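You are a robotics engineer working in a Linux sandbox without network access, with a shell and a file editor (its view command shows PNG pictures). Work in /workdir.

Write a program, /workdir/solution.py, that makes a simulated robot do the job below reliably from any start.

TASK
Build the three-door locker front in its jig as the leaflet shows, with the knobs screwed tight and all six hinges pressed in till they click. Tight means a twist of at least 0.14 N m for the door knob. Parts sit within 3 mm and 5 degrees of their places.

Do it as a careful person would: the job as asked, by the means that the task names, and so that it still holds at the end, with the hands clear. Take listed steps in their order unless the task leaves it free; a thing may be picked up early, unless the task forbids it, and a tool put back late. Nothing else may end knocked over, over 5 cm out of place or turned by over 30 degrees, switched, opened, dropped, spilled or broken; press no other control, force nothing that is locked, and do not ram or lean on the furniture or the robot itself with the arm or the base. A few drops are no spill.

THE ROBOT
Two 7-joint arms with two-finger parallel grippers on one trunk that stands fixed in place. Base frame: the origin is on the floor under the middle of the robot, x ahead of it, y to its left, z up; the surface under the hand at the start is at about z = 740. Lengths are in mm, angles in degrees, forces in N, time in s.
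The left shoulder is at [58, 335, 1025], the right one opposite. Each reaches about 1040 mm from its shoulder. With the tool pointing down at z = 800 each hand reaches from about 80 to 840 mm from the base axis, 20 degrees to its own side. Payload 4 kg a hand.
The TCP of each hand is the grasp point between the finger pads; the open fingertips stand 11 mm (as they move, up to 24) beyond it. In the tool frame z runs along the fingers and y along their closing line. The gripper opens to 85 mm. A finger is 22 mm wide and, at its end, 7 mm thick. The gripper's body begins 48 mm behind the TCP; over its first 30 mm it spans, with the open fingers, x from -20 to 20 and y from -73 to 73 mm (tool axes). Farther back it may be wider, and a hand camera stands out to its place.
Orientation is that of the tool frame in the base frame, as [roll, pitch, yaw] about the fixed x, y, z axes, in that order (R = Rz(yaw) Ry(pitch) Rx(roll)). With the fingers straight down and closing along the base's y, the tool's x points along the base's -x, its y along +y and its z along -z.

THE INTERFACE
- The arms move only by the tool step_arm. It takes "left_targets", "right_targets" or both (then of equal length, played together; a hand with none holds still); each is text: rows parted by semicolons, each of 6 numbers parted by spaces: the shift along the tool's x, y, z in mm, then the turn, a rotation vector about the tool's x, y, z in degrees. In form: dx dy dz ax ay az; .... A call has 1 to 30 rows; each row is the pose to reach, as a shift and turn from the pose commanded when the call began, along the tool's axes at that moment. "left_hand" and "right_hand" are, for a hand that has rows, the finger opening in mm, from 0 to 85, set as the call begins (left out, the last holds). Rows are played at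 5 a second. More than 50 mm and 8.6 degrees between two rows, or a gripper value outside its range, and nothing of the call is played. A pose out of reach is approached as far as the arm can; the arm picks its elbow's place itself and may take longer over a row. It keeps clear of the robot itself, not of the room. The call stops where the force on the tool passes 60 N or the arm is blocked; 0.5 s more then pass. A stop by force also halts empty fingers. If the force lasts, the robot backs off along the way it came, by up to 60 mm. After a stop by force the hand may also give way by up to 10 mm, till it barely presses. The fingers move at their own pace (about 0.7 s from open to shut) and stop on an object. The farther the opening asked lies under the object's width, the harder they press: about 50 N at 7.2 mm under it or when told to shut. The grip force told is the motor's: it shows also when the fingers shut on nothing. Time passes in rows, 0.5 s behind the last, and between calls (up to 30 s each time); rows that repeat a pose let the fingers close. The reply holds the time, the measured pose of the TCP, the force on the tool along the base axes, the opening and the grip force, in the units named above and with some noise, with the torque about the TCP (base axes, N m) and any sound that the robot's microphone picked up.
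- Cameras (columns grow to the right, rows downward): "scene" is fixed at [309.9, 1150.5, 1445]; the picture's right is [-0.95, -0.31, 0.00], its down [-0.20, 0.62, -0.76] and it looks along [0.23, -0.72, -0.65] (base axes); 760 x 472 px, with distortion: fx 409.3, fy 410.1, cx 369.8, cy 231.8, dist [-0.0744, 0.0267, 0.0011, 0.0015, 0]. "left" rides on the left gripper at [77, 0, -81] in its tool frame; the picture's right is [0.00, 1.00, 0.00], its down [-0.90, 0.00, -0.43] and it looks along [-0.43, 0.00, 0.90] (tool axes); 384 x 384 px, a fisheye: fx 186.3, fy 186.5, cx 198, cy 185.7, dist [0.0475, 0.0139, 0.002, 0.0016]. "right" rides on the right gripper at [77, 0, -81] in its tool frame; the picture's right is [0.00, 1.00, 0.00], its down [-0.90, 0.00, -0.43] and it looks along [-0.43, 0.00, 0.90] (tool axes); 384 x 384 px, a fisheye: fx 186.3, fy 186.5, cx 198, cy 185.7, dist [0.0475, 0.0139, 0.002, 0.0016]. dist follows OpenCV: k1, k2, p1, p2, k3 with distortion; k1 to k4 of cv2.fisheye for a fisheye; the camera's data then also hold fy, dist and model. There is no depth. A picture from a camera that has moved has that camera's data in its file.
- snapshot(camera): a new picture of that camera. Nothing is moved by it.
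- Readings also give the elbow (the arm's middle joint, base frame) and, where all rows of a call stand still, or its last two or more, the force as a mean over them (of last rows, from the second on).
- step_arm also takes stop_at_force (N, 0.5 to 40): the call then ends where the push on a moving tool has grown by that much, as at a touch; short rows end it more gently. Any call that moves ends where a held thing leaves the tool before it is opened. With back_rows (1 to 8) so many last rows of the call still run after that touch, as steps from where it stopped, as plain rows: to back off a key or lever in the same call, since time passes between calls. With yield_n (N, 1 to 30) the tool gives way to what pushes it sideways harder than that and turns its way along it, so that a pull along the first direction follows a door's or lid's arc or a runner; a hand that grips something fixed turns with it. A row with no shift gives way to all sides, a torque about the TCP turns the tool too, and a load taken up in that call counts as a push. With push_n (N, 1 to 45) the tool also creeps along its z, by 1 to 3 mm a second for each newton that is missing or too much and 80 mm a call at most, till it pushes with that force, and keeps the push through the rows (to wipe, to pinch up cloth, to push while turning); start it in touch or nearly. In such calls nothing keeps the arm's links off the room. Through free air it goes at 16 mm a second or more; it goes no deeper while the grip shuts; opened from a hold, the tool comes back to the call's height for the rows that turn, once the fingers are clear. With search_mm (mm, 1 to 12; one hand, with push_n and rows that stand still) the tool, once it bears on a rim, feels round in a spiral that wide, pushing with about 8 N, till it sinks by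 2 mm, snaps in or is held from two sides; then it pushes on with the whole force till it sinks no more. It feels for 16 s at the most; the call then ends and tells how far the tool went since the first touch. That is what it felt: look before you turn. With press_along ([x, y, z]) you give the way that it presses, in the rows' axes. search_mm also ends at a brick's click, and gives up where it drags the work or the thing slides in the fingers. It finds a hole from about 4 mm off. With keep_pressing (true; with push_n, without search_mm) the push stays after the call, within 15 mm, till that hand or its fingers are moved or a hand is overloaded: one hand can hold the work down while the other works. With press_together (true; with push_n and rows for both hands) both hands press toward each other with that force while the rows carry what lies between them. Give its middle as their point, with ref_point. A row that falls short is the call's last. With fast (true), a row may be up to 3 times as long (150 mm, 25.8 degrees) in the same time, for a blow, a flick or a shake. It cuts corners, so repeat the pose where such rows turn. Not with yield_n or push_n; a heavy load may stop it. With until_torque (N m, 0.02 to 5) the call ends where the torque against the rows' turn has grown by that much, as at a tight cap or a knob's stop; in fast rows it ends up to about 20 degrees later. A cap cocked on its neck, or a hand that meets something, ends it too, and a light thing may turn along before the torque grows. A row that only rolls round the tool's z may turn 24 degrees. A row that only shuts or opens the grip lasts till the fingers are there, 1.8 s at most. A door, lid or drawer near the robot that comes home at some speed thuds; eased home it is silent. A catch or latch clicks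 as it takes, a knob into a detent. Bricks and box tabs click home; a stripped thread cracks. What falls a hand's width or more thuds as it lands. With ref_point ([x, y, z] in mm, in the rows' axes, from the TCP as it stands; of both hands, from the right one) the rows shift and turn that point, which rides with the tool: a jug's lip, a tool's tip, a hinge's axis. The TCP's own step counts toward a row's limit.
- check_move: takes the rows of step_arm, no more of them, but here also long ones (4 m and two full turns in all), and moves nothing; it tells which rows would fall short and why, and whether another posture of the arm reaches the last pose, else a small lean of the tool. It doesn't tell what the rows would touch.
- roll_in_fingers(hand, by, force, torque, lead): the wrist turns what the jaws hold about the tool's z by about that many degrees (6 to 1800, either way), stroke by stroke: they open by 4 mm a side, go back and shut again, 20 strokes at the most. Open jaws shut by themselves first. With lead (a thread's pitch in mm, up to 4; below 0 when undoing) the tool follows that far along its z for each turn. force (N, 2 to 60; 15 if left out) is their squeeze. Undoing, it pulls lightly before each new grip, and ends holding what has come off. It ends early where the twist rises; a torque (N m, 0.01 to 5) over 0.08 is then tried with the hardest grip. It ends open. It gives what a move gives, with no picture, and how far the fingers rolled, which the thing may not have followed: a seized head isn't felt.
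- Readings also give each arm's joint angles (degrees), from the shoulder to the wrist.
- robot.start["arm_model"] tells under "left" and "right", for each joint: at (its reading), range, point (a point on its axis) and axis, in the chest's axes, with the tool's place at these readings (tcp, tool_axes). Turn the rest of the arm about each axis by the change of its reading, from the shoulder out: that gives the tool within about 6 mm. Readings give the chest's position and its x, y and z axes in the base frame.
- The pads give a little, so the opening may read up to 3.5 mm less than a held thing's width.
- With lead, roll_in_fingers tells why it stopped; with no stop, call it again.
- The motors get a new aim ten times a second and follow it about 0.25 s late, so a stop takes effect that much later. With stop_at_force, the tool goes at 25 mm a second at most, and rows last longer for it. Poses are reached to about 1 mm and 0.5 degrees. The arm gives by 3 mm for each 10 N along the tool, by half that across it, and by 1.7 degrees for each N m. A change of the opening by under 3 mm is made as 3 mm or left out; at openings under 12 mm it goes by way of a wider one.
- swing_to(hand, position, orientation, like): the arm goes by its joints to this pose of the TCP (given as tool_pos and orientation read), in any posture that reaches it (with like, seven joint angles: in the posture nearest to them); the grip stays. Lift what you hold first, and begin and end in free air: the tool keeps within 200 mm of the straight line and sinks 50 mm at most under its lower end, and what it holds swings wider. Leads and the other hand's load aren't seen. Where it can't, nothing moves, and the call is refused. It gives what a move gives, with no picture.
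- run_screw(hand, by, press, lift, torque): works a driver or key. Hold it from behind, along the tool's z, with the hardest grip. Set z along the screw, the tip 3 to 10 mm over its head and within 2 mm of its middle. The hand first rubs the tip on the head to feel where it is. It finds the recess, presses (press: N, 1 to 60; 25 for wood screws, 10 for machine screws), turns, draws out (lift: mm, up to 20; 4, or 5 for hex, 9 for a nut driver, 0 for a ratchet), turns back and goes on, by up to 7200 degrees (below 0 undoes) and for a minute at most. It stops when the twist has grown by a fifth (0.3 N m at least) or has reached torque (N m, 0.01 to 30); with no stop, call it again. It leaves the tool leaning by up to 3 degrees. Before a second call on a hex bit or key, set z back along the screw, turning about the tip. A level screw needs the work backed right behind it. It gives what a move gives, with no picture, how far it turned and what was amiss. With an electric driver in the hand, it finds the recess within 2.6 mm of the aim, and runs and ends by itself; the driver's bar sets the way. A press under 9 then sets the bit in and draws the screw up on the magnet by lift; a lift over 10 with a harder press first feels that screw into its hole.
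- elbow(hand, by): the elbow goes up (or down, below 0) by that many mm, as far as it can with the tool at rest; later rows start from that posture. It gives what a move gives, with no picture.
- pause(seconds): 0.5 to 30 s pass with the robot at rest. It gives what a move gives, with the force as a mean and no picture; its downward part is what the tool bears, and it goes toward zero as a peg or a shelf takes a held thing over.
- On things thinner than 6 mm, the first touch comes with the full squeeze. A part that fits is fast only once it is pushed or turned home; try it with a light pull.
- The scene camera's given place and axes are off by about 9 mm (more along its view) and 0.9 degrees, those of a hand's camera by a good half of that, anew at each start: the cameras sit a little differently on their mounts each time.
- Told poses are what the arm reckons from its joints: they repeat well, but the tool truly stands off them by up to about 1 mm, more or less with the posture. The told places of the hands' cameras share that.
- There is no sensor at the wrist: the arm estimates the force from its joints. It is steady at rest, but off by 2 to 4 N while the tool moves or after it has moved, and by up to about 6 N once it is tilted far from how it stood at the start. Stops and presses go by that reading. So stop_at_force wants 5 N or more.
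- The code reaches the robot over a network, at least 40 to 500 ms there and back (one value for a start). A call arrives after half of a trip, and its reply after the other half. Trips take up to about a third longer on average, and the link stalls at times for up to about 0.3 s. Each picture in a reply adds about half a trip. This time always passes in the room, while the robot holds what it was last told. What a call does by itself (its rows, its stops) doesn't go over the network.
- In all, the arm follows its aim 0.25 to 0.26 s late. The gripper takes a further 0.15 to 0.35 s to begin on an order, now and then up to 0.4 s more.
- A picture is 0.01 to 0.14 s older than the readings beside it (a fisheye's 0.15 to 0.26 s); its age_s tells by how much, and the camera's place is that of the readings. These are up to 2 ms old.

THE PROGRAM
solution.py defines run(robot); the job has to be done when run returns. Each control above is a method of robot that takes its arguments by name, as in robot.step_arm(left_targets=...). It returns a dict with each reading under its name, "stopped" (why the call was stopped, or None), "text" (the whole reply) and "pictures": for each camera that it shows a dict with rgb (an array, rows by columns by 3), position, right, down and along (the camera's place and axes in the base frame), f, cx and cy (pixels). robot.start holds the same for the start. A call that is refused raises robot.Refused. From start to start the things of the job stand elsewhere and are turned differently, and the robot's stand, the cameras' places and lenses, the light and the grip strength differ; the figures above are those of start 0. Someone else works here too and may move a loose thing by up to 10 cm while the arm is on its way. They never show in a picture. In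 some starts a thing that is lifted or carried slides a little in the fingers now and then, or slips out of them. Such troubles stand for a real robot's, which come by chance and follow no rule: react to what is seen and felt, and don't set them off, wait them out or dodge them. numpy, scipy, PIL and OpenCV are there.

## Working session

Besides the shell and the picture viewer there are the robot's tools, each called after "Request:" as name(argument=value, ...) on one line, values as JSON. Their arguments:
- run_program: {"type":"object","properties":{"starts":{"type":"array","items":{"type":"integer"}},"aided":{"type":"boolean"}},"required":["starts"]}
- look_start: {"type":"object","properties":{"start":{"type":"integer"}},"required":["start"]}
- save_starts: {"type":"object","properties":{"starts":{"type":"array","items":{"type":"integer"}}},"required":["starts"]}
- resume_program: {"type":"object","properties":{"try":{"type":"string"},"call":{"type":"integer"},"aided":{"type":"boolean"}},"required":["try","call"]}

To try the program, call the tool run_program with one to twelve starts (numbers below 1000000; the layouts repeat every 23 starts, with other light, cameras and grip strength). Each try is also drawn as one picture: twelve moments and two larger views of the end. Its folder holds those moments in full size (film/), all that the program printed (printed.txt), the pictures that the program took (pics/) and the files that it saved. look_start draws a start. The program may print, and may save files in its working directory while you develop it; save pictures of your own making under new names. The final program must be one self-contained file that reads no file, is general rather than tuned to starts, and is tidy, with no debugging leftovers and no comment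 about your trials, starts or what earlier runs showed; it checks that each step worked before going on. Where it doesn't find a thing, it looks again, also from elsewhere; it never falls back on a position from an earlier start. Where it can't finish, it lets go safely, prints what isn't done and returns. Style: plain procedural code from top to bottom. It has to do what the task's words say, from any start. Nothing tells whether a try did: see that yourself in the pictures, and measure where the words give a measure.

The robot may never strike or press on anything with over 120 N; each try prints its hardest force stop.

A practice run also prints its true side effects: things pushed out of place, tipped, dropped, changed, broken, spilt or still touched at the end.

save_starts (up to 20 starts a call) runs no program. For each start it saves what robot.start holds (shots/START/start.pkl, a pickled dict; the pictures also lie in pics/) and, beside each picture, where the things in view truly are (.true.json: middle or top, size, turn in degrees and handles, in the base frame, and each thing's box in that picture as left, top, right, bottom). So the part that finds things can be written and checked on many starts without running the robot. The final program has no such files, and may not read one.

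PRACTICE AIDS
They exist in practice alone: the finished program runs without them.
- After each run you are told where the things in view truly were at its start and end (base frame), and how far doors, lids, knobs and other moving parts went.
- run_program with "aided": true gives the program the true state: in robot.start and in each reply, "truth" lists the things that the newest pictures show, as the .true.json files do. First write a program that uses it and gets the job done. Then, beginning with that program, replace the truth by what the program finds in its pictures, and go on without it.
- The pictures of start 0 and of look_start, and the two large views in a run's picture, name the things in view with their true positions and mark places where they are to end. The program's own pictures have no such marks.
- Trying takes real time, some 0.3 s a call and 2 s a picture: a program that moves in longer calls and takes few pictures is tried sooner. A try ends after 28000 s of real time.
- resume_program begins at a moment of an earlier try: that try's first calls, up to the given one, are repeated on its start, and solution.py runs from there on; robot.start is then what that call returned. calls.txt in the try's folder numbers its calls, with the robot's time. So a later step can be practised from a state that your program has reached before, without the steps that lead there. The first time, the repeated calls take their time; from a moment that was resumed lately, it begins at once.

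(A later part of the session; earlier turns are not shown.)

Request:
run_program(starts=[0,2,3,6,9,11])

```text
start 0: the program ran to its end; ended at 1467 s after 494 calls; force stops 0; side effects: none; picture: runs/017_start0/film.png
truly, at the start (base frame, mm): plain rail middle [321.0, 298.0, 749.0], turned -90.0 degrees; drilled rail middle [397.0, 233.0, 749.0], turned -90.0 degrees; stile middle [732.0, 708.0, 749.0], turned -174.0 degrees; stile middle [711.0, 468.0, 749.0], turned 10.0 degrees; stile middle [720.0, 168.0, 749.0], turned -18.0 degrees; stile middle [886.0, -20.0, 749.0], turned 89.0 degrees; locker door middle [380.0, 738.0, 777.0], turned -88.0 degrees; locker door middle [570.0, 738.0, 777.0], turned -93.0 degrees; locker door middle [540.0, -218.0, 777.0], turned -88.0 degrees; door knob middle [766.0, -160.0, 753.0], turned -52.0 degrees; door knob middle [762.0, -97.0, 753.0], turned -121.0 degrees; door knob middle [662.0, -323.0, 753.0], turned -86.0 degrees; knock-in hinge middle [325.0, -156.0, 755.0], turned -90.0 degrees; knock-in hinge middle [325.0, -218.0, 755.0], turned -90.0 degrees; knock-in hinge middle [325.0, -280.0, 755.0], turned -90.0 degrees; knock-in hinge middle [399.0, -156.0, 755.0], turned -90.0 degrees
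truly, at the end (base frame, mm): plain rail middle [456.0, 261.0, 758.0], turned -90.0 degrees; drilled rail middle [643.0, 261.0, 758.0], turned -90.0 degrees; stile middle [549.0, -33.0, 758.0], turned 90.0 degrees; stile middle [549.0, 554.0, 758.0], turned 90.0 degrees; stile middle [549.0, 359.0, 758.0], turned -90.0 degrees; stile middle [549.0, 162.0, 758.0], turned 90.0 degrees; locker door middle [551.0, 261.0, 763.0], turned -90.0 degrees; locker door middle [550.0, 457.0, 763.0], turned -90.0 degrees; locker door middle [550.0, 64.0, 763.0], turned -90.0 degrees; door knob middle [504.0, 457.0, 780.0], turned -50.0 degrees; door knob middle [505.0, 261.0, 780.0], turned -119.0 degrees; knock-in hinge middle [625.0, 409.0, 769.0], turned -94.0 degrees; knock-in hinge middle [625.0, 505.0, 768.0], turned -92.0 degrees; knock-in hinge middle [625.0, 309.0, 768.0], turned -92.0 degrees
Setback: a hinge does not sit in the fingers as it should.
The locker front is built.

start 2: the program ran to its end; ended at 1594 s after 617 calls; force stops 0; side effects: none; picture: runs/017_start2/film.png
truly, at the start (base frame, mm): plain rail middle [366.0, 325.0, 749.0], turned -90.0 degrees; drilled rail middle [436.0, 331.0, 749.0], turned -88.0 degrees; stile middle [890.0, 757.0, 749.0], turned -13.0 degrees; stile middle [764.0, 468.0, 749.0], turned 4.0 degrees; stile middle [753.0, 194.0, 749.0], turned 4.0 degrees; stile middle [815.0, -112.0, 749.0], turned -174.0 degrees; locker door middle [430.0, 788.0, 777.0], turned -88.0 degrees; locker door middle [620.0, 788.0, 777.0], turned -93.0 degrees; locker door middle [590.0, -168.0, 777.0], turned -88.0 degrees; door knob middle [746.0, -82.0, 753.0], turned -105.0 degrees; door knob middle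 [723.0, -167.0, 753.0], turned -94.0 degrees; door knob middle [717.0, -273.0, 753.0], turned -101.0 degrees; knock-in hinge middle [375.0, -106.0, 755.0], turned -90.0 degrees; knock-in hinge middle [375.0, -168.0, 755.0], turned -90.0 degrees; knock-in hinge middle [375.0, -230.0, 755.0], turned -90.0 degrees; knock-in hinge middle [449.0, -106.0, 755.0], turned -90.0 degrees
truly, at the end (base frame, mm): plain rail middle [507.0, 310.0, 758.0], turned -90.0 degrees; drilled rail middle [693.0, 310.0, 758.0], turned -90.0 degrees; stile middle [600.0, 605.0, 758.0], turned 90.0 degrees; stile middle [600.0, 408.0, 758.0], turned -90.0 degrees; stile middle [600.0, 212.0, 758.0], turned 90.0 degrees; stile middle [600.0, 16.0, 758.0], turned -90.0 degrees; locker door middle [600.0, 507.0, 763.0], turned -89.0 degrees; locker door middle [601.0, 311.0, 763.0], turned -90.0 degrees; locker door middle [601.0, 115.0, 763.0], turned -90.0 degrees; door knob middle [554.0, 506.0, 780.0], turned -103.0 degrees; door knob middle [555.0, 311.0, 780.0], turned -92.0 degrees; door knob middle [555.0, 114.0, 780.0], turned -100.0 degrees; knock-in hinge middle [675.0, 459.0, 769.0], turned -93.0 degrees; knock-in hinge middle [675.0, 358.0, 768.0], turned -91.0 degrees; knock-in hinge middle [384.0, -211.0, 763.0], turned -67.0 degrees; knock-in hinge middle [675.0, 262.0, 768.0], turned -91.0 degrees
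Setback: a stile did not come up with the fingers.
Setback: the fingers met something at a stile.
Setback: a stile is not where it was.
Setback: a stile is not where it was.
Setback: the left hand did not get where it was sent (stopped in row 5 (left hand): the held thing left the tool; the commanded pose is now the measured one).
Setback: no hinge is within reach of a grip.
Setback: no hinge is within reach of a grip.
Setback: no hinge is within reach of a grip.
Setback: no hinge is within reach of a grip.
Setback: no hinge is within reach of a grip.
Setback: no hinge is within reach of a grip.
Setback: no hinge is within reach of a grip.
Setback: no hinge is within reach of a grip.
Setback: the left hand did not get where it was sent (out of reach).
Setback: the left hand did not get where it was sent (out of reach).
Setback: the left hand did not get where it was sent (out of reach).
Setback: the left hand did not get where it was sent (out of reach).
Setback: the left hand did not get where it was sent (out of reach).
Setback: the left hand did not get where it was sent (out of reach).
Setback: the left hand did not get where it was sent (out of reach).
Setback: the left hand did not get where it was sent (out of reach).
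Setback: the left hand did not get where it was sent (out of reach).
Setback: the left hand did not get where it was sent (out of reach).
Setback: the left hand did not get where it was sent (out of reach).
Setback: the left hand did not get where it was sent (out of reach).
Setback: the left hand did not get where it was sent (out of reach).
Setback: the left hand did not get where it was sent (out of reach).
Setback: the left hand did not get where it was sent (out of reach).
Setback: the left hand did not get where it was sent (out of reach).
Setback: the left hand did not get where it was sent (out of reach).
Setback: the left hand did not get where it was sent (out of reach).
Setback: the left hand did not get where it was sent (out of reach).
Setback: the left hand did not get where it was sent (out of reach).
Setback: the left hand did not get where it was sent (out of reach).
Stopped: 1 of the 6 hinges could not be fitted. Not done: hinges.
The hands are not parked: the left hand did not get where it was sent (out of reach).

start 3: the program ran to its end; ended at 1699 s after 606 calls; force stops 0; side effects: none; picture: runs/017_start3/film.png
truly, at the start (base frame, mm): plain rail middle [300.0, 289.0, 749.0], turned -92.0 degrees; drilled rail middle [376.0, 223.0, 749.0], turned 92.0 degrees; stile middle [806.0, 652.0, 749.0], turned -35.0 degrees; stile middle [716.0, 389.0, 749.0], turned 3.0 degrees; stile middle [706.0, 148.0, 749.0], turned 3.0 degrees; stile middle [817.0, -200.0, 749.0], turned -10.0 degrees; locker door middle [380.0, 738.0, 777.0], turned -88.0 degrees; locker door middle [570.0, 738.0, 777.0], turned -93.0 degrees; locker door middle [540.0, -218.0, 777.0], turned -88.0 degrees; door knob middle [704.0,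 -50.0, 753.0], turned -106.0 degrees; door knob middle [681.0, -224.0, 753.0], turned -163.0 degrees; door knob middle [713.0, -152.0, 753.0], turned -94.0 degrees; knock-in hinge middle [325.0, -156.0, 755.0], turned -90.0 degrees; knock-in hinge middle [325.0, -218.0, 755.0], turned -90.0 degrees; knock-in hinge middle [325.0, -280.0, 755.0], turned -90.0 degrees; knock-in hinge middle [399.0, -156.0, 755.0], turned -90.0 degrees
truly, at the end (base frame, mm): plain rail middle [457.0, 260.0, 758.0], turned -90.0 degrees; drilled rail middle [643.0, 260.0, 758.0], turned -90.0 degrees; stile middle [549.0, 554.0, 758.0], turned -90.0 degrees; stile middle [549.0, 358.0, 758.0], turned 90.0 degrees; stile middle [550.0, -34.0, 758.0], turned 90.0 degrees; stile middle [550.0, 162.0, 758.0], turned -90.0 degrees; locker door middle [550.0, 260.0, 763.0], turned -90.0 degrees; locker door middle [551.0, 457.0, 763.0], turned -90.0 degrees; locker door middle [550.0, 65.0, 763.0], turned -90.0 degrees; door knob middle [505.0, 456.0, 780.0], turned -106.0 degrees; door knob middle [504.0, 260.0, 780.0], turned -92.0 degrees; knock-in hinge middle [625.0, 408.0, 768.0], turned -92.0 degrees; knock-in hinge middle [625.0, 504.0, 768.0], turned -92.0 degrees; knock-in hinge middle [625.0, 308.0, 768.0], turned -90.0 degrees; knock-in hinge middle [625.0, 112.0, 768.0], turned -92.0 degrees
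Setback: a hinge does not sit in the fingers as it should.
Setback: a hinge does not sit in the fingers as it should.
Setback: a hinge does not sit in the fingers as it should.
Setback: a hinge does not sit in the fingers as it should.
Setback: a hinge does not sit in the fingers as it should.
Setback: a hinge does not sit in the fingers as it should.
Setback: the left hand did not get where it was sent (stopped in row 27 (left hand): the held thing left the tool; the commanded pose is now the measured one).
The locker front is built.

start 6: the program ran to its end; ended at 1457 s after 484 calls; force stops 0; side effects: none; picture: runs/017_start6/film.png
truly, at the start (base frame, mm): plain rail middle [335.0, 394.0, 749.0], turned -90.0 degrees; drilled rail middle [402.0, 367.0, 749.0], turned -88.0 degrees; stile middle [751.0, 864.0, 749.0], turned -32.0 degrees; stile middle [765.0, 511.0, 749.0], turned -7.0 degrees; stile middle [764.0, 216.0, 749.0], turned 14.0 degrees; stile middle [927.0, -3.0, 749.0], turned -69.0 degrees; locker door middle [430.0, 838.0, 777.0], turned -88.0 degrees; locker door middle [620.0, 838.0, 777.0], turned -93.0 degrees; locker door middle [590.0, -118.0, 777.0], turned -88.0 degrees; door knob middle [774.0, -86.0, 753.0], turned -113.0 degrees; door knob middle [720.0, -39.0, 753.0], turned -86.0 degrees; door knob middle [598.0, -240.0, 753.0], turned -97.0 degrees; knock-in hinge middle [375.0, -56.0, 755.0], turned -90.0 degrees; knock-in hinge middle [375.0, -118.0, 755.0], turned -90.0 degrees; knock-in hinge middle [375.0, -180.0, 755.0], turned -90.0 degrees; knock-in hinge middle [449.0, -56.0, 755.0], turned -90.0 degrees
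truly, at the end (base frame, mm): plain rail middle [506.0, 361.0, 758.0], turned -90.0 degrees; drilled rail middle [693.0, 361.0, 758.0], turned -90.0 degrees; stile middle [600.0, 655.0, 758.0], turned -90.0 degrees; stile middle [599.0, 458.0, 758.0], turned -90.0 degrees; stile middle [600.0, 262.0, 758.0], turned 90.0 degrees; stile middle [599.0, 66.0, 758.0], turned -90.0 degrees; locker door middle [600.0, 557.0, 763.0], turned -90.0 degrees; locker door middle [600.0, 361.0, 763.0], turned -90.0 degrees; locker door middle [600.0, 165.0, 763.0], turned -90.0 degrees; door knob middle [554.0, 557.0, 780.0], turned -111.0 degrees; door knob middle [554.0, 360.0, 780.0], turned -86.0 degrees; knock-in hinge middle [675.0, 605.0, 768.0], turned -92.0 degrees; knock-in hinge middle [675.0, 509.0, 768.0], turned -93.0 degrees; knock-in hinge middle [675.0, 409.0, 768.0], turned -91.0 degrees; knock-in hinge middle [675.0, 213.0, 768.0], turned -91.0 degrees; knock-in hinge middle [675.0, 117.0, 768.0], turned -91.0 degrees
The locker front is built.

start 9: the program ran to its end; ended at 1175 s after 394 calls; force stops 0; side effects: none; picture: runs/017_start9/film.png
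truly, at the start (base frame, mm): plain rail middle [242.0, 257.0, 749.0], turned -89.0 degrees; drilled rail middle [332.0, 234.0, 749.0], turned -91.0 degrees; stile middle [756.0, 618.0, 749.0], turned -52.0 degrees; stile middle [668.0, 408.0, 749.0], turned -164.0 degrees; stile middle [665.0, 89.0, 749.0], turned 13.0 degrees; stile middle [791.0, -143.0, 749.0], turned 65.0 degrees; locker door middle [330.0, 738.0, 777.0], turned -88.0 degrees; locker door middle [520.0, 738.0, 777.0], turned -93.0 degrees; locker door middle [490.0, -218.0, 777.0], turned -88.0 degrees; door knob middle [628.0, -152.0, 753.0], turned -74.0 degrees; door knob middle [669.0, -246.0, 753.0], turned -115.0 degrees; door knob middle [601.0, -314.0, 753.0], turned -95.0 degrees; knock-in hinge middle [275.0, -156.0, 755.0], turned -90.0 degrees; knock-in hinge middle [275.0, -218.0, 755.0], turned -90.0 degrees; knock-in hinge middle [275.0, -280.0, 755.0], turned -90.0 degrees; knock-in hinge middle [349.0, -156.0, 755.0], turned -90.0 degrees
truly, at the end (base frame, mm): plain rail middle [406.0, 261.0, 758.0], turned -90.0 degrees; drilled rail middle [593.0, 261.0, 758.0], turned -90.0 degrees; stile middle [500.0, 554.0, 758.0], turned -90.0 degrees; stile middle [500.0, 359.0, 758.0], turned -90.0 degrees; stile middle [499.0, 162.0, 758.0], turned 90.0 degrees; stile middle [500.0, -34.0, 758.0], turned 90.0 degrees; locker door middle [500.0, 261.0, 763.0], turned -89.0 degrees; locker door middle [501.0, 456.0, 764.0], turned -90.0 degrees; locker door middle [500.0, 64.0, 763.0], turned -89.0 degrees; door knob middle [454.0, 260.0, 780.0], turned -71.0 degrees; door knob middle [646.0, 126.0, 753.0], turned -109.0 degrees; door knob middle [454.0, 64.0, 780.0], turned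 -94.0 degrees; knock-in hinge middle [275.0, -156.0, 755.0], turned -90.0 degrees; knock-in hinge middle [275.0, -218.0, 755.0], turned -90.0 degrees; knock-in hinge middle [275.0, -280.0, 755.0], turned -90.0 degrees; knock-in hinge middle [349.0, -156.0, 755.0], turned -90.0 degrees
Setback: a stile did not come up with the fingers.
Setback: the left hand did not get where it was sent (stopped in row 7 (left hand): the held thing left the tool; the commanded pose is now the measured one).
Setback: no knob is within reach of a grip.
Setback: no knob is within reach of a grip.
Setback: no knob is within reach of a grip.
Setback: no knob is within reach of a grip.
Setback: no knob is within reach of a grip.
Setback: no knob is within reach of a grip.
Setback: no knob is within reach of a grip.
Setback: no knob is within reach of a grip.
Setback: no knob is within reach of a grip.
Setback: the left hand did not get where it was sent (out of reach).
Setback: the left hand did not get where it was sent (out of reach).
Setback: the left hand did not get where it was sent (out of reach).
Setback: the left hand did not get where it was sent (out of reach).
Setback: the left hand did not get where it was sent (out of reach).
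Setback: the left hand did not get where it was sent (out of reach).
Setback: the left hand did not get where it was sent (out of reach).
Setback: the left hand did not get where it was sent (out of reach).
Stopped: 1 of the 3 knobs could not be fitted. Not done: knobs, hinges.
The hands are not parked: the left hand did not get where it was sent (out of reach).

start 11: the program ran to its end; ended at 332 s after 209 calls; force stops 0; side effects: none; picture: runs/017_start11/film.png
truly, at the start (base frame, mm): plain rail middle [349.0, 297.0, 749.0], turned 93.0 degrees; drilled rail middle [433.0, 232.0, 749.0], turned -92.0 degrees; stile middle [825.0, 661.0, 749.0], turned 171.0 degrees; stile middle [766.0, 374.0, 749.0], turned 11.0 degrees; stile middle [771.0, 120.0, 749.0], turned -5.0 degrees; stile middle [888.0, -154.0, 749.0], turned -35.0 degrees; locker door middle [430.0, 738.0, 777.0], turned -88.0 degrees; locker door middle [744.0, 696.0, 765.0], turned -113.0 degrees; locker door middle [590.0, -218.0, 777.0], turned -88.0 degrees; door knob middle [776.0, -185.0, 753.0], turned -105.0 degrees; door knob middle [722.0, -136.0, 753.0], turned -61.0 degrees; door knob middle [732.0, -270.0, 753.0], turned -79.0 degrees; knock-in hinge middle [375.0, -156.0, 755.0], turned -90.0 degrees; knock-in hinge middle [375.0, -218.0, 755.0], turned -90.0 degrees; knock-in hinge middle [375.0, -280.0, 755.0], turned -90.0 degrees; knock-in hinge middle [449.0, -156.0, 755.0], turned -90.0 degrees
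truly, at the end (base frame, mm): plain rail middle [507.0, 260.0, 758.0], turned 90.0 degrees; drilled rail middle [693.0, 260.0, 758.0], turned -90.0 degrees; stile middle [825.0, 661.0, 749.0], turned 171.0 degrees; stile middle [600.0, 554.0, 758.0], turned 90.0 degrees; stile middle [600.0, 358.0, 758.0], turned -90.0 degrees; stile middle [600.0, 162.0, 758.0], turned -90.0 degrees; locker door middle [430.0, 738.0, 777.0], turned -88.0 degrees; locker door middle [744.0, 696.0, 765.0], turned -113.0 degrees; locker door middle [590.0, -218.0, 777.0], turned -88.0 degrees; door knob middle [776.0, -185.0, 753.0], turned -105.0 degrees; door knob middle [722.0, -136.0, 753.0], turned -61.0 degrees; door knob middle [732.0, -270.0, 753.0], turned -79.0 degrees; knock-in hinge middle [375.0, -156.0, 755.0], turned -90.0 degrees; knock-in hinge middle [375.0, -218.0, 755.0], turned -90.0 degrees; knock-in hinge middle [375.0, -280.0, 755.0], turned -90.0 degrees; knock-in hinge middle [449.0, -156.0, 755.0], turned -90.0 degrees
Setback: no stile is within reach of a grip.
Setback: no stile is within reach of a grip.
Setback: no stile is within reach of a grip.
Setback: no stile is within reach of a grip.
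Setback: no stile is within reach of a grip.
Setback: no stile is within reach of a grip.
Setback: no stile is within reach of a grip.
Setback: no stile is within reach of a grip.
Setback: the left hand did not get where it was sent (out of reach).
Setback: the left hand did not get where it was sent (out of reach).
Setback: the left hand did not get where it was sent (out of reach).
Setback: the left hand did not get where it was sent (out of reach).
Setback: the left hand did not get where it was sent (out of reach).
Setback: the left hand did not get where it was sent (out of reach).
Setback: the left hand did not get where it was sent (out of reach).
Setback: the left hand did not get where it was sent (out of reach).
Setback: the left hand did not get where it was sent (out of reach).
Setback: the left hand did not get where it was sent (out of reach).
Setback: the left hand did not get where it was sent (out of reach).
Setback: the left hand did not get where it was sent (out of reach).
Setback: the left hand did not get where it was sent (out of reach).
Setback: the left hand did not get where it was sent (out of reach).
Stopped: 1 of the 4 stiles could not be fitted. Not done: stiles, doors, knobs, hinges.
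The hands are not parked: the left hand did not get where it was sent (out of reach).
```

```bash
cd /workdir; for s in 2 9; do echo "== $s"; grep -B4 -A5 SETBACK runs/017_start$s/notes.txt | sed 's/  */ /g' | cut -c1-200 | awk '!/SETBACK no/ || n++<1' | head -$((s==2?62:26)); done
```

```text
== 2
[91 t158 v32] mark [-92.06 -0.28] 0.97
[91 t158 v32] mark [92.79 0.08] 0.95
[93 t162 v33] inspect stile [-0.51 0.45 0. 0. 0. 0.04] 0.97
[96 t167 v33] take stile [-0.21 -0.38 -0.84 0.2 -0.1 0.42] 36.00
[97 t169 v33] SETBACK a stile did not come up with the fingers
[101 t176 v34] found stile [768.44 468.07 758. ] 6.34 0.00 0.98 False
[101 t176 v34] step stile fit left 0.00 [768.44 468.07] [599.4 407.93]
[103 t180 v35] mark [-92.44 -0.06] 0.97
[103 t180 v35] mark [92.86 0.26] 0.95
[105 t184 v36] inspect stile [0.53 0.01 0. 0. 0. 0.05] 0.97
[107 t187 v36] SETBACK the fingers met something at a stile
[111 t194 v37] found stile [800.09 384.11 758. ] 5.25 0.00 0.98 False
[111 t194 v37] step stile fit left 20.00 [753.48 194.24] [599.63 211.93]
[113 t198 v38] mark [-92.52 -0.21] 0.97
[113 t198 v38] mark [92.23 0.32] 0.92
[115 t202 v39] inspect stile [-0.48 0.3 0. 0. 0. 0.02] 0.97
--
[198 t354 v57] inspect stile [-0.65 1.34 0. 0. 0. -0.04] 0.98
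[201 t366 v57] dragged [-95.66 -1.45] [-96. -1.6 -11.3] [-1.4 -0.2 -2.3]
[202 t367 v57] step stile relay left 20.00 [794. 756.22] [491.51 950.93]
[204 t371 v58] inspect stile [3.39 4.45 0. 0. 0. 5.65] 0.16
[204 t371 v58] SETBACK a stile is not where it was
[208 t377 v59] found stile [822.58 763.11 758. ] 19.61 0.00 0.98 False
[208 t377 v59] step stile drag left 34.00 [822.58 763.11] [754.58 645.33]
[210 t380 v60] inspect stile [-0.1 0.51 0. 0. 0. -0.2 ] 0.98
[213 t392 v60] dragged [ -67.73 -118.23] [ -65.8 -113.7 0.4] [2. 3.6 6.5]
[215 t394 v60] step stile relay left 64.50 [756.51 649.86] [401.51 560.93]
[217 t400 v61] inspect stile [-0.2 6.21 0. 0. 0. 7.18] 0.24
[217 t400 v61] SETBACK a stile is not where it was
[221 t406 v62] found stile [757.15 656.96 758. ] 36.48 0.00 0.83 False
[221 t406 v62] step stile relay left 0 [619.58 787.44] [371.51 599.93]
[223 t410 v63] inspect door [ 0.15 1.07 0. 0. 0. -0.14] 0.98
[226 t415 v63] take door [ 0.53 0.03 -0.8 -0.3 -0.2 -0.19] 4.30
[229 t419 v64] load door [-0.05 0.07 -0.43 -0.25 -0.23 -0.04] 0.91
--
[543 t1508 v124] take hinge [ 0.61 0.37 -0.31 -0.1 0.1 -0.14] 31.90
[546 t1510 v125] load hinge [-0.49 0.11 0.05 0.03 -1.1 0.11] 0.87
[547 t1512 v125] FAILED MOVE [400.2, -166.2, 848.5] [179.8, -0.2, -0.5] F [-1.8, 0.5, -3.6] M [0.0, -0.26, 0.15] w 22.90 ['stopped in row 5 (left hand): the held thing left the tool; the commanded pos
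[547 t1512 v125] [ 56. 49.3 1.2 67.3 -1. 63.1 -54.3] goal [676.01 554.84 817.82] [176.78 -1. 0.03] 3
[547 t1512 v125] SETBACK the left hand did not get where it was sent (stopped in row 5 (left hand): the held thing left the tool; the commanded pose is now the measured one)
[552 t1525 v126] found hinge [ 381.43 -211.27 756. ] 20.86 0.00 0.70 False
[552 t1525 v126] step hinge fit left 0 [ 381.43 -211.27] [673.72 554.02]
[555 t1532 v127] mark [-11.44 1.82] 0.93
[555 t1532 v127] mark [12.38 0.61] 0.98
[557 t1538 v128] inspect hinge [ -0.42 1.25 1.31 -32.86 1.97 2.83] 0.94
[557 t1538 v128] SETBACK no hinge is within reach of a grip
[575 t1559 v128] FAILED MOVE [328.5, -125.2, 1204.6] [179.3, -0.1, 20.7] F [0.5, -0.4, 1.1] M [0.26, 0.0, -0.03] w 84.70 ['left hand out of reach, approached as far as the arm can: row 2 (row 2: joint
[575 t1559 v128] [ 59.4 36.1 0.3 25.5 -0.2 117.7 -79.9] goal [ 313.31 -97.57 1245.6 ] [200.7 0.1 0.7] 1
[575 t1559 v128] SETBACK the left hand did not get where it was sent (out of reach)
[577 t1561 v128] FAILED MOVE [324.4, -116.5, 1213.4] [178.9, -0.2, 20.7] F [-1.5, -1.7, -1.4] M [0.43, -0.26, 0.09] w 84.70 ['left hand out of reach, approached as far as the arm can: row 2 (row 2: jo
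[577 t1561 v128] [ 59.3 34.2 0.3 27.3 -0.2 117.3 -79.8] goal [ 307.79 -89.76 1254.4 ] [200.7 0.1 0.7] 1
[577 t1561 v128] SETBACK the left hand did not get where it was sent (out of reach)
[579 t1563 v128] FAILED MOVE [319.4, -109.4, 1221.5] [178.5, -0.3, 20.7] F [-0.7, 0.2, -0.9] M [0.07, -0.14, 0.09] w 84.70 ['left hand out of reach, approached as far as the arm can: row 2 (row 2: joi
[579 t1563 v128] [ 59.4 32.6 0.3 28.6 -0.1 117.3 -79.9] goal [ 304.44 -82.75 1263.3 ] [200.7 0.2 1.1] 1
[579 t1563 v128] SETBACK the left hand did not get where it was sent (out of reach)
[581 t1565 v128] FAILED MOVE [316.2, -101.5, 1232.6] [177.5, 0.0, 20.7] F [-0.3, -0.7, 0.0] M [0.18, -0.06, 0.13] w 84.70 ['left hand out of reach, approached as far as the arm can: row 2 (row 2: join
[581 t1565 v128] [ 61.4 30.7 7.9 29.6 -5.2 117.4 -77.9] goal [ 299.97 -76.31 1271.5 ] [200.7 0.3 1.4] 1
[581 t1565 v128] SETBACK the left hand did not get where it was sent (out of reach)
[583 t1567 v128] FAILED MOVE [313.5, -96.9, 1238.6] [177.3, -0.2, 20.8] F [0.7, -1.9, -2.1] M [0.33, 0.09, 0.07] w 84.70 ['left hand out of reach, approached as far as the arm can: row 1 (row 1: joint
[583 t1567 v128] [ 58.6 30. -0.9 29.7 0.2 117.6 -80.1] goal [ 297.01 -69.16 1282.6 ] [200.7 0. 2.5] 1
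[583 t1567 v128] SETBACK the left hand did not get where it was sent (out of reach)
[585 t1568 v128] FAILED MOVE [310.4, -92.1, 1243.7] [177.0, -0.3, 20.8] F [0.9, 1.0, -1.2] M [-0.02, 0.13, 0.0] w 84.70 ['left hand out of reach, approached as far as the arm can: row 1 (row 1: joint 
== 9
[94 t208 v32] mark [-93.52 0.22] 0.95
[94 t208 v32] mark [93. -0.08] 0.60
[96 t212 v33] inspect stile [ 0.56 -1.63 0. 0. 0. -0.04] 0.97
[99 t220 v33] take stile [ 0. 0.17 -0.34 0.1 0.2 -0.01] 36.00
[100 t222 v33] SETBACK a stile did not come up with the fingers
[104 t230 v34] found stile [666.93 408.59 758. ] 15.25 0.00 0.98 False
[104 t230 v34] step stile fit left 0.00 [666.93 408.59] [500.03 358. ]
[106 t235 v35] mark [-93.6 0.48] 0.97
[106 t235 v35] mark [93. 0.13] 0.62
[108 t239 v36] inspect stile [ 0.16 -0.2 0. 0. 0. -0.08] 0.97
--
[300 t996 v78] inspect knob [-1.43 -0.41 0. 0. 0. 0. ] 0.88
[303 t1004 v78] take knob [ 0.01 -0.16 -0.37 0. -0.1 0.2 ] 29.60
[306 t1009 v78] FAILED MOVE [628.8, 152.3, 827.8] [-179.9, -0.2, -30.3] F [1.6, -0.4, -0.9] M [-0.07, 0.2, -0.04] w 19.70 ['stopped in row 7 (left hand): the held thing left the tool; the commanded po
[306 t1009 v78] [ 9.4 51.4 -15.9 69.6 14.3 60.7 3.7] goal [454.32 456.71 827.4 ] [149.89 -0.1 -0. ] 2
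[306 t1009 v78] SETBACK the left hand did not get where it was sent (stopped in row 7 (left hand): the held thing left the tool; the commanded pose is now the measured one)
[310 t1015 v79] found knob [646.81 126.45 760. ] 0.00 0.00 0.67 False
[310 t1015 v79] found knob [624.53 286.31 769. ] 45.00 0.00 0.57 False
[310 t1015 v79] found knob [434.38 55.11 769. ] -90.00 0.00 0.55 False
[310 t1015 v79] found knob [623.28 51.54 769. ] -45.00 0.00 0.46 False
[310 t1015 v79] found knob [557.18 679. 758. ] -90.00 0.00 0.18 False
--
[324 t1046 v85] found knob [543.45 -65.45 769. ] 60.00 0.00 0.49 False
[324 t1046 v85] found knob [438.13 589.56 769. ] 45.00 0.00 0.48 False
[324 t1046 v85] found knob [621.97 557.58 769. ] -45.00 0.00 0.48 False
[358 t1122 v100] found knob [553.56 -65.38 769. ] -90.00 0.00 0.57 False
```

```bash
cd /workdir; grep -m2 -A1 'FAILED MOVE' runs/017_start11/notes.txt | sed 's/  */ /g' | cut -c1-420; grep -n 'let_go' runs/017_start11/moves.txt | head -4 | sed 's/  */ /g' | cut -c1-220; grep found runs/017_start11/notes.txt | head -9 | sed 's/  */ /g'; grep -E 'load hinge|pressed' runs/017_start3/notes.txt | sed 's/  */ /g' | cut -c1-120
```

```text
[181 t309 v48] FAILED MOVE [542.7, 359.1, 1234.1] [180.0, -0.8, -0.3] F [-2.0, -0.2, -0.8] M [0.06, -0.35, -0.03] w 84.70 ['left hand out of reach, approached as far as the arm can: row 1 (row 1: joint 6 at its end (1 is at the shoulder); short by 10.0 mm and 1.0 degrees)']
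[181 t309 v48] [ -3.8 28.8 -0.6 32.7 0.3 117.7 3.7] goal [ 544.6 359.4 1255.6] [179.7 0.2 0.2] 1
--
[183 t311 v48] FAILED MOVE [538.7, 359.6, 1240.7] [179.8, -1.8, -0.3] F [-1.8, 0.1, 1.1] M [0.01, -0.18, 0.06] w 84.70 ['left hand out of reach, approached as far as the arm can: row 1 (row 1: joint 6 at its end (1 is at the shoulder); short by 6.0 mm and 1.0 degrees)']
[183 t311 v48] [ -6.9 28. -8.3 33.1 4.1 117.3 2. ] goal [ 516.3 357.57 1283.7 ] [179.7 0.8 0. ] 1
115:164 t290 install/let_go step l [544.3 359.5 856. ] [180. 0. 0.] r506 J[-14. 37. -15. 94. 12. 50. -6.] E[ 301. 394. 1364.] F[-1.5 -0.1 0.3] w79.9 
117:166 t293 install/let_go step l [544.3 359.5 905.9] [180. 0. 0.] r522 J[-14. 33. -16. 91. 10. 58. -5.] E[ 277. 390. 1380.] F[-0.5 1.3 0.8] w84.7 
119:168 t295 install/let_go step l [544.3 359.1 955.7] [180. 0. 0.] r542 J[-14. 29. -16. 86. 9. 66. -4.] E[ 257. 386. 1393.] F[-0.8 -0.1 0.4] w84.7 
121:170 t297 install/let_go step l [ 544.8 359.2 1005.3] [180. 0. 0.] r566 J[-14. 27. -17. 80. 8. 74. -2.] E[ 242. 382. 1401.] F[-0.2 -1. -0.1] w84.7 
[46 t72 v19] found door [429.9 739. 780. ] 2.08 0.00 0.97 False
[46 t72 v19] found door [ 590.47 -217.54 780. ] 2.12 0.00 0.93 False
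[46 t72 v19] found door [743.37 697.16 765.75] -23.05 6.20 0.90 False
[46 t72 v19] found drilled rail [433.8 233.87 758. ] -2.29 0.00 0.88 False
[46 t72 v19] found plain rail [349.82 298.05 758. ] 3.21 0.00 0.82 False
[46 t72 v19] found stile [772.49 120.42 758. ] -4.60 0.00 0.98 False
[46 t72 v19] found stile [ 888.83 -153.4 758. ] -35.29 0.00 0.97 False
[46 t72 v19] found stile [766.17 374.72 758. ] 10.81 0.00 0.96 False
[46 t72 v19] found stile [920.88 229.09 758. ] -13.63 0.00 0.60 False
[329 t1181 v80] load hinge [-1.3 -0.14 0.29 -0.13 0.17 -0.03] 0.41
[347 t1210 v84] load hinge [-0.29 -0.16 0.4 -0.04 -1.2 -0.04] 0.88
[350 t1215 v85] load hinge [ 0.05 0.01 0.13 0.09 0.02 -0.13] 0.88
[358 t1234 v85] pressed 1.30 -0.20 [-13.6 -10.5 44.6] heard: snap
[374 t1263 v89] load hinge [-0.43 -0.08 -0.35 -0.01 -0.16 0.1 ] 0.34
[394 t1308 v93] load hinge [-0.62 -0.1 -0.13 -0.04 0.14 0.15] 0.34
[414 t1349 v97] load hinge [-0.68 0.09 -0.36 0.03 0.69 0.36] 0.34
[434 t1391 v101] load hinge [-0.62 -0.06 -0.03 -0.01 0.72 -0.16] 0.34
[454 t1433 v105] load hinge [-1.06 -0.07 0.02 0.19 5.75 -0.14] 0.72
[457 t1440 v106] load hinge [ 0.33 0. -0.4 0.05 -6.2 -0.08] 0.88
[464 t1454 v106] pressed 1.30 -0.10 [-16.9 2.9 44.7] heard: snap
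[478 t1472 v110] load hinge [-0.34 0. -0.11 0.11 0.8 0.2 ] 0.34
[498 t1514 v114] load hinge [-0.92 -0.07 -0.62 -0.02 -0.97 0.18] 0.86
[501 t1520 v115] load hinge [ 0.08 0.05 0.02 -0.09 0.29 0.26] 0.88
[508 t1534 v115] pressed 1.30 -0.20 [-17.3 4.1 46.4] heard: snap
[522 t1554 v119] load hinge [-0. -0.02 -0.29 -0.05 -1.05 0.11] 0.88
[537 t1579 v123] load hinge [-0.03 -0.09 -0.37 -0.2 -0.85 0.14] 0.88
[540 t1582 v124] load hinge [-0.11 0. -0.11 -0.06 0.21 0.09] 0.88
[547 t1596 v124] pressed 1.00 0.10 [-15.8 -2.4 45.4] heard: snap
[561 t1616 v128] load hinge [-0.66 -0. -0.33 0.02 0.03 0.18] 0.88
[565 t1624 v129] load hinge [-0.16 -0.07 -0.28 -0.1 0.2 -0.19] 0.88
[572 t1638 v129] pressed 1.10 0.00 [-16.1 -0.4 46.6] heard: snap
[586 t1660 v133] load hinge [-0.32 0.03 -0.03 -0.01 -0.58 0.44] 0.88
[590 t1670 v134] load hinge [ 0.2 -0.04 0.26 -0. -0.46 -0.02] 0.88
[598 t1687 v134] pressed 1.30 0.10 [-14.5 -4.3 44.8] heard: snap
```

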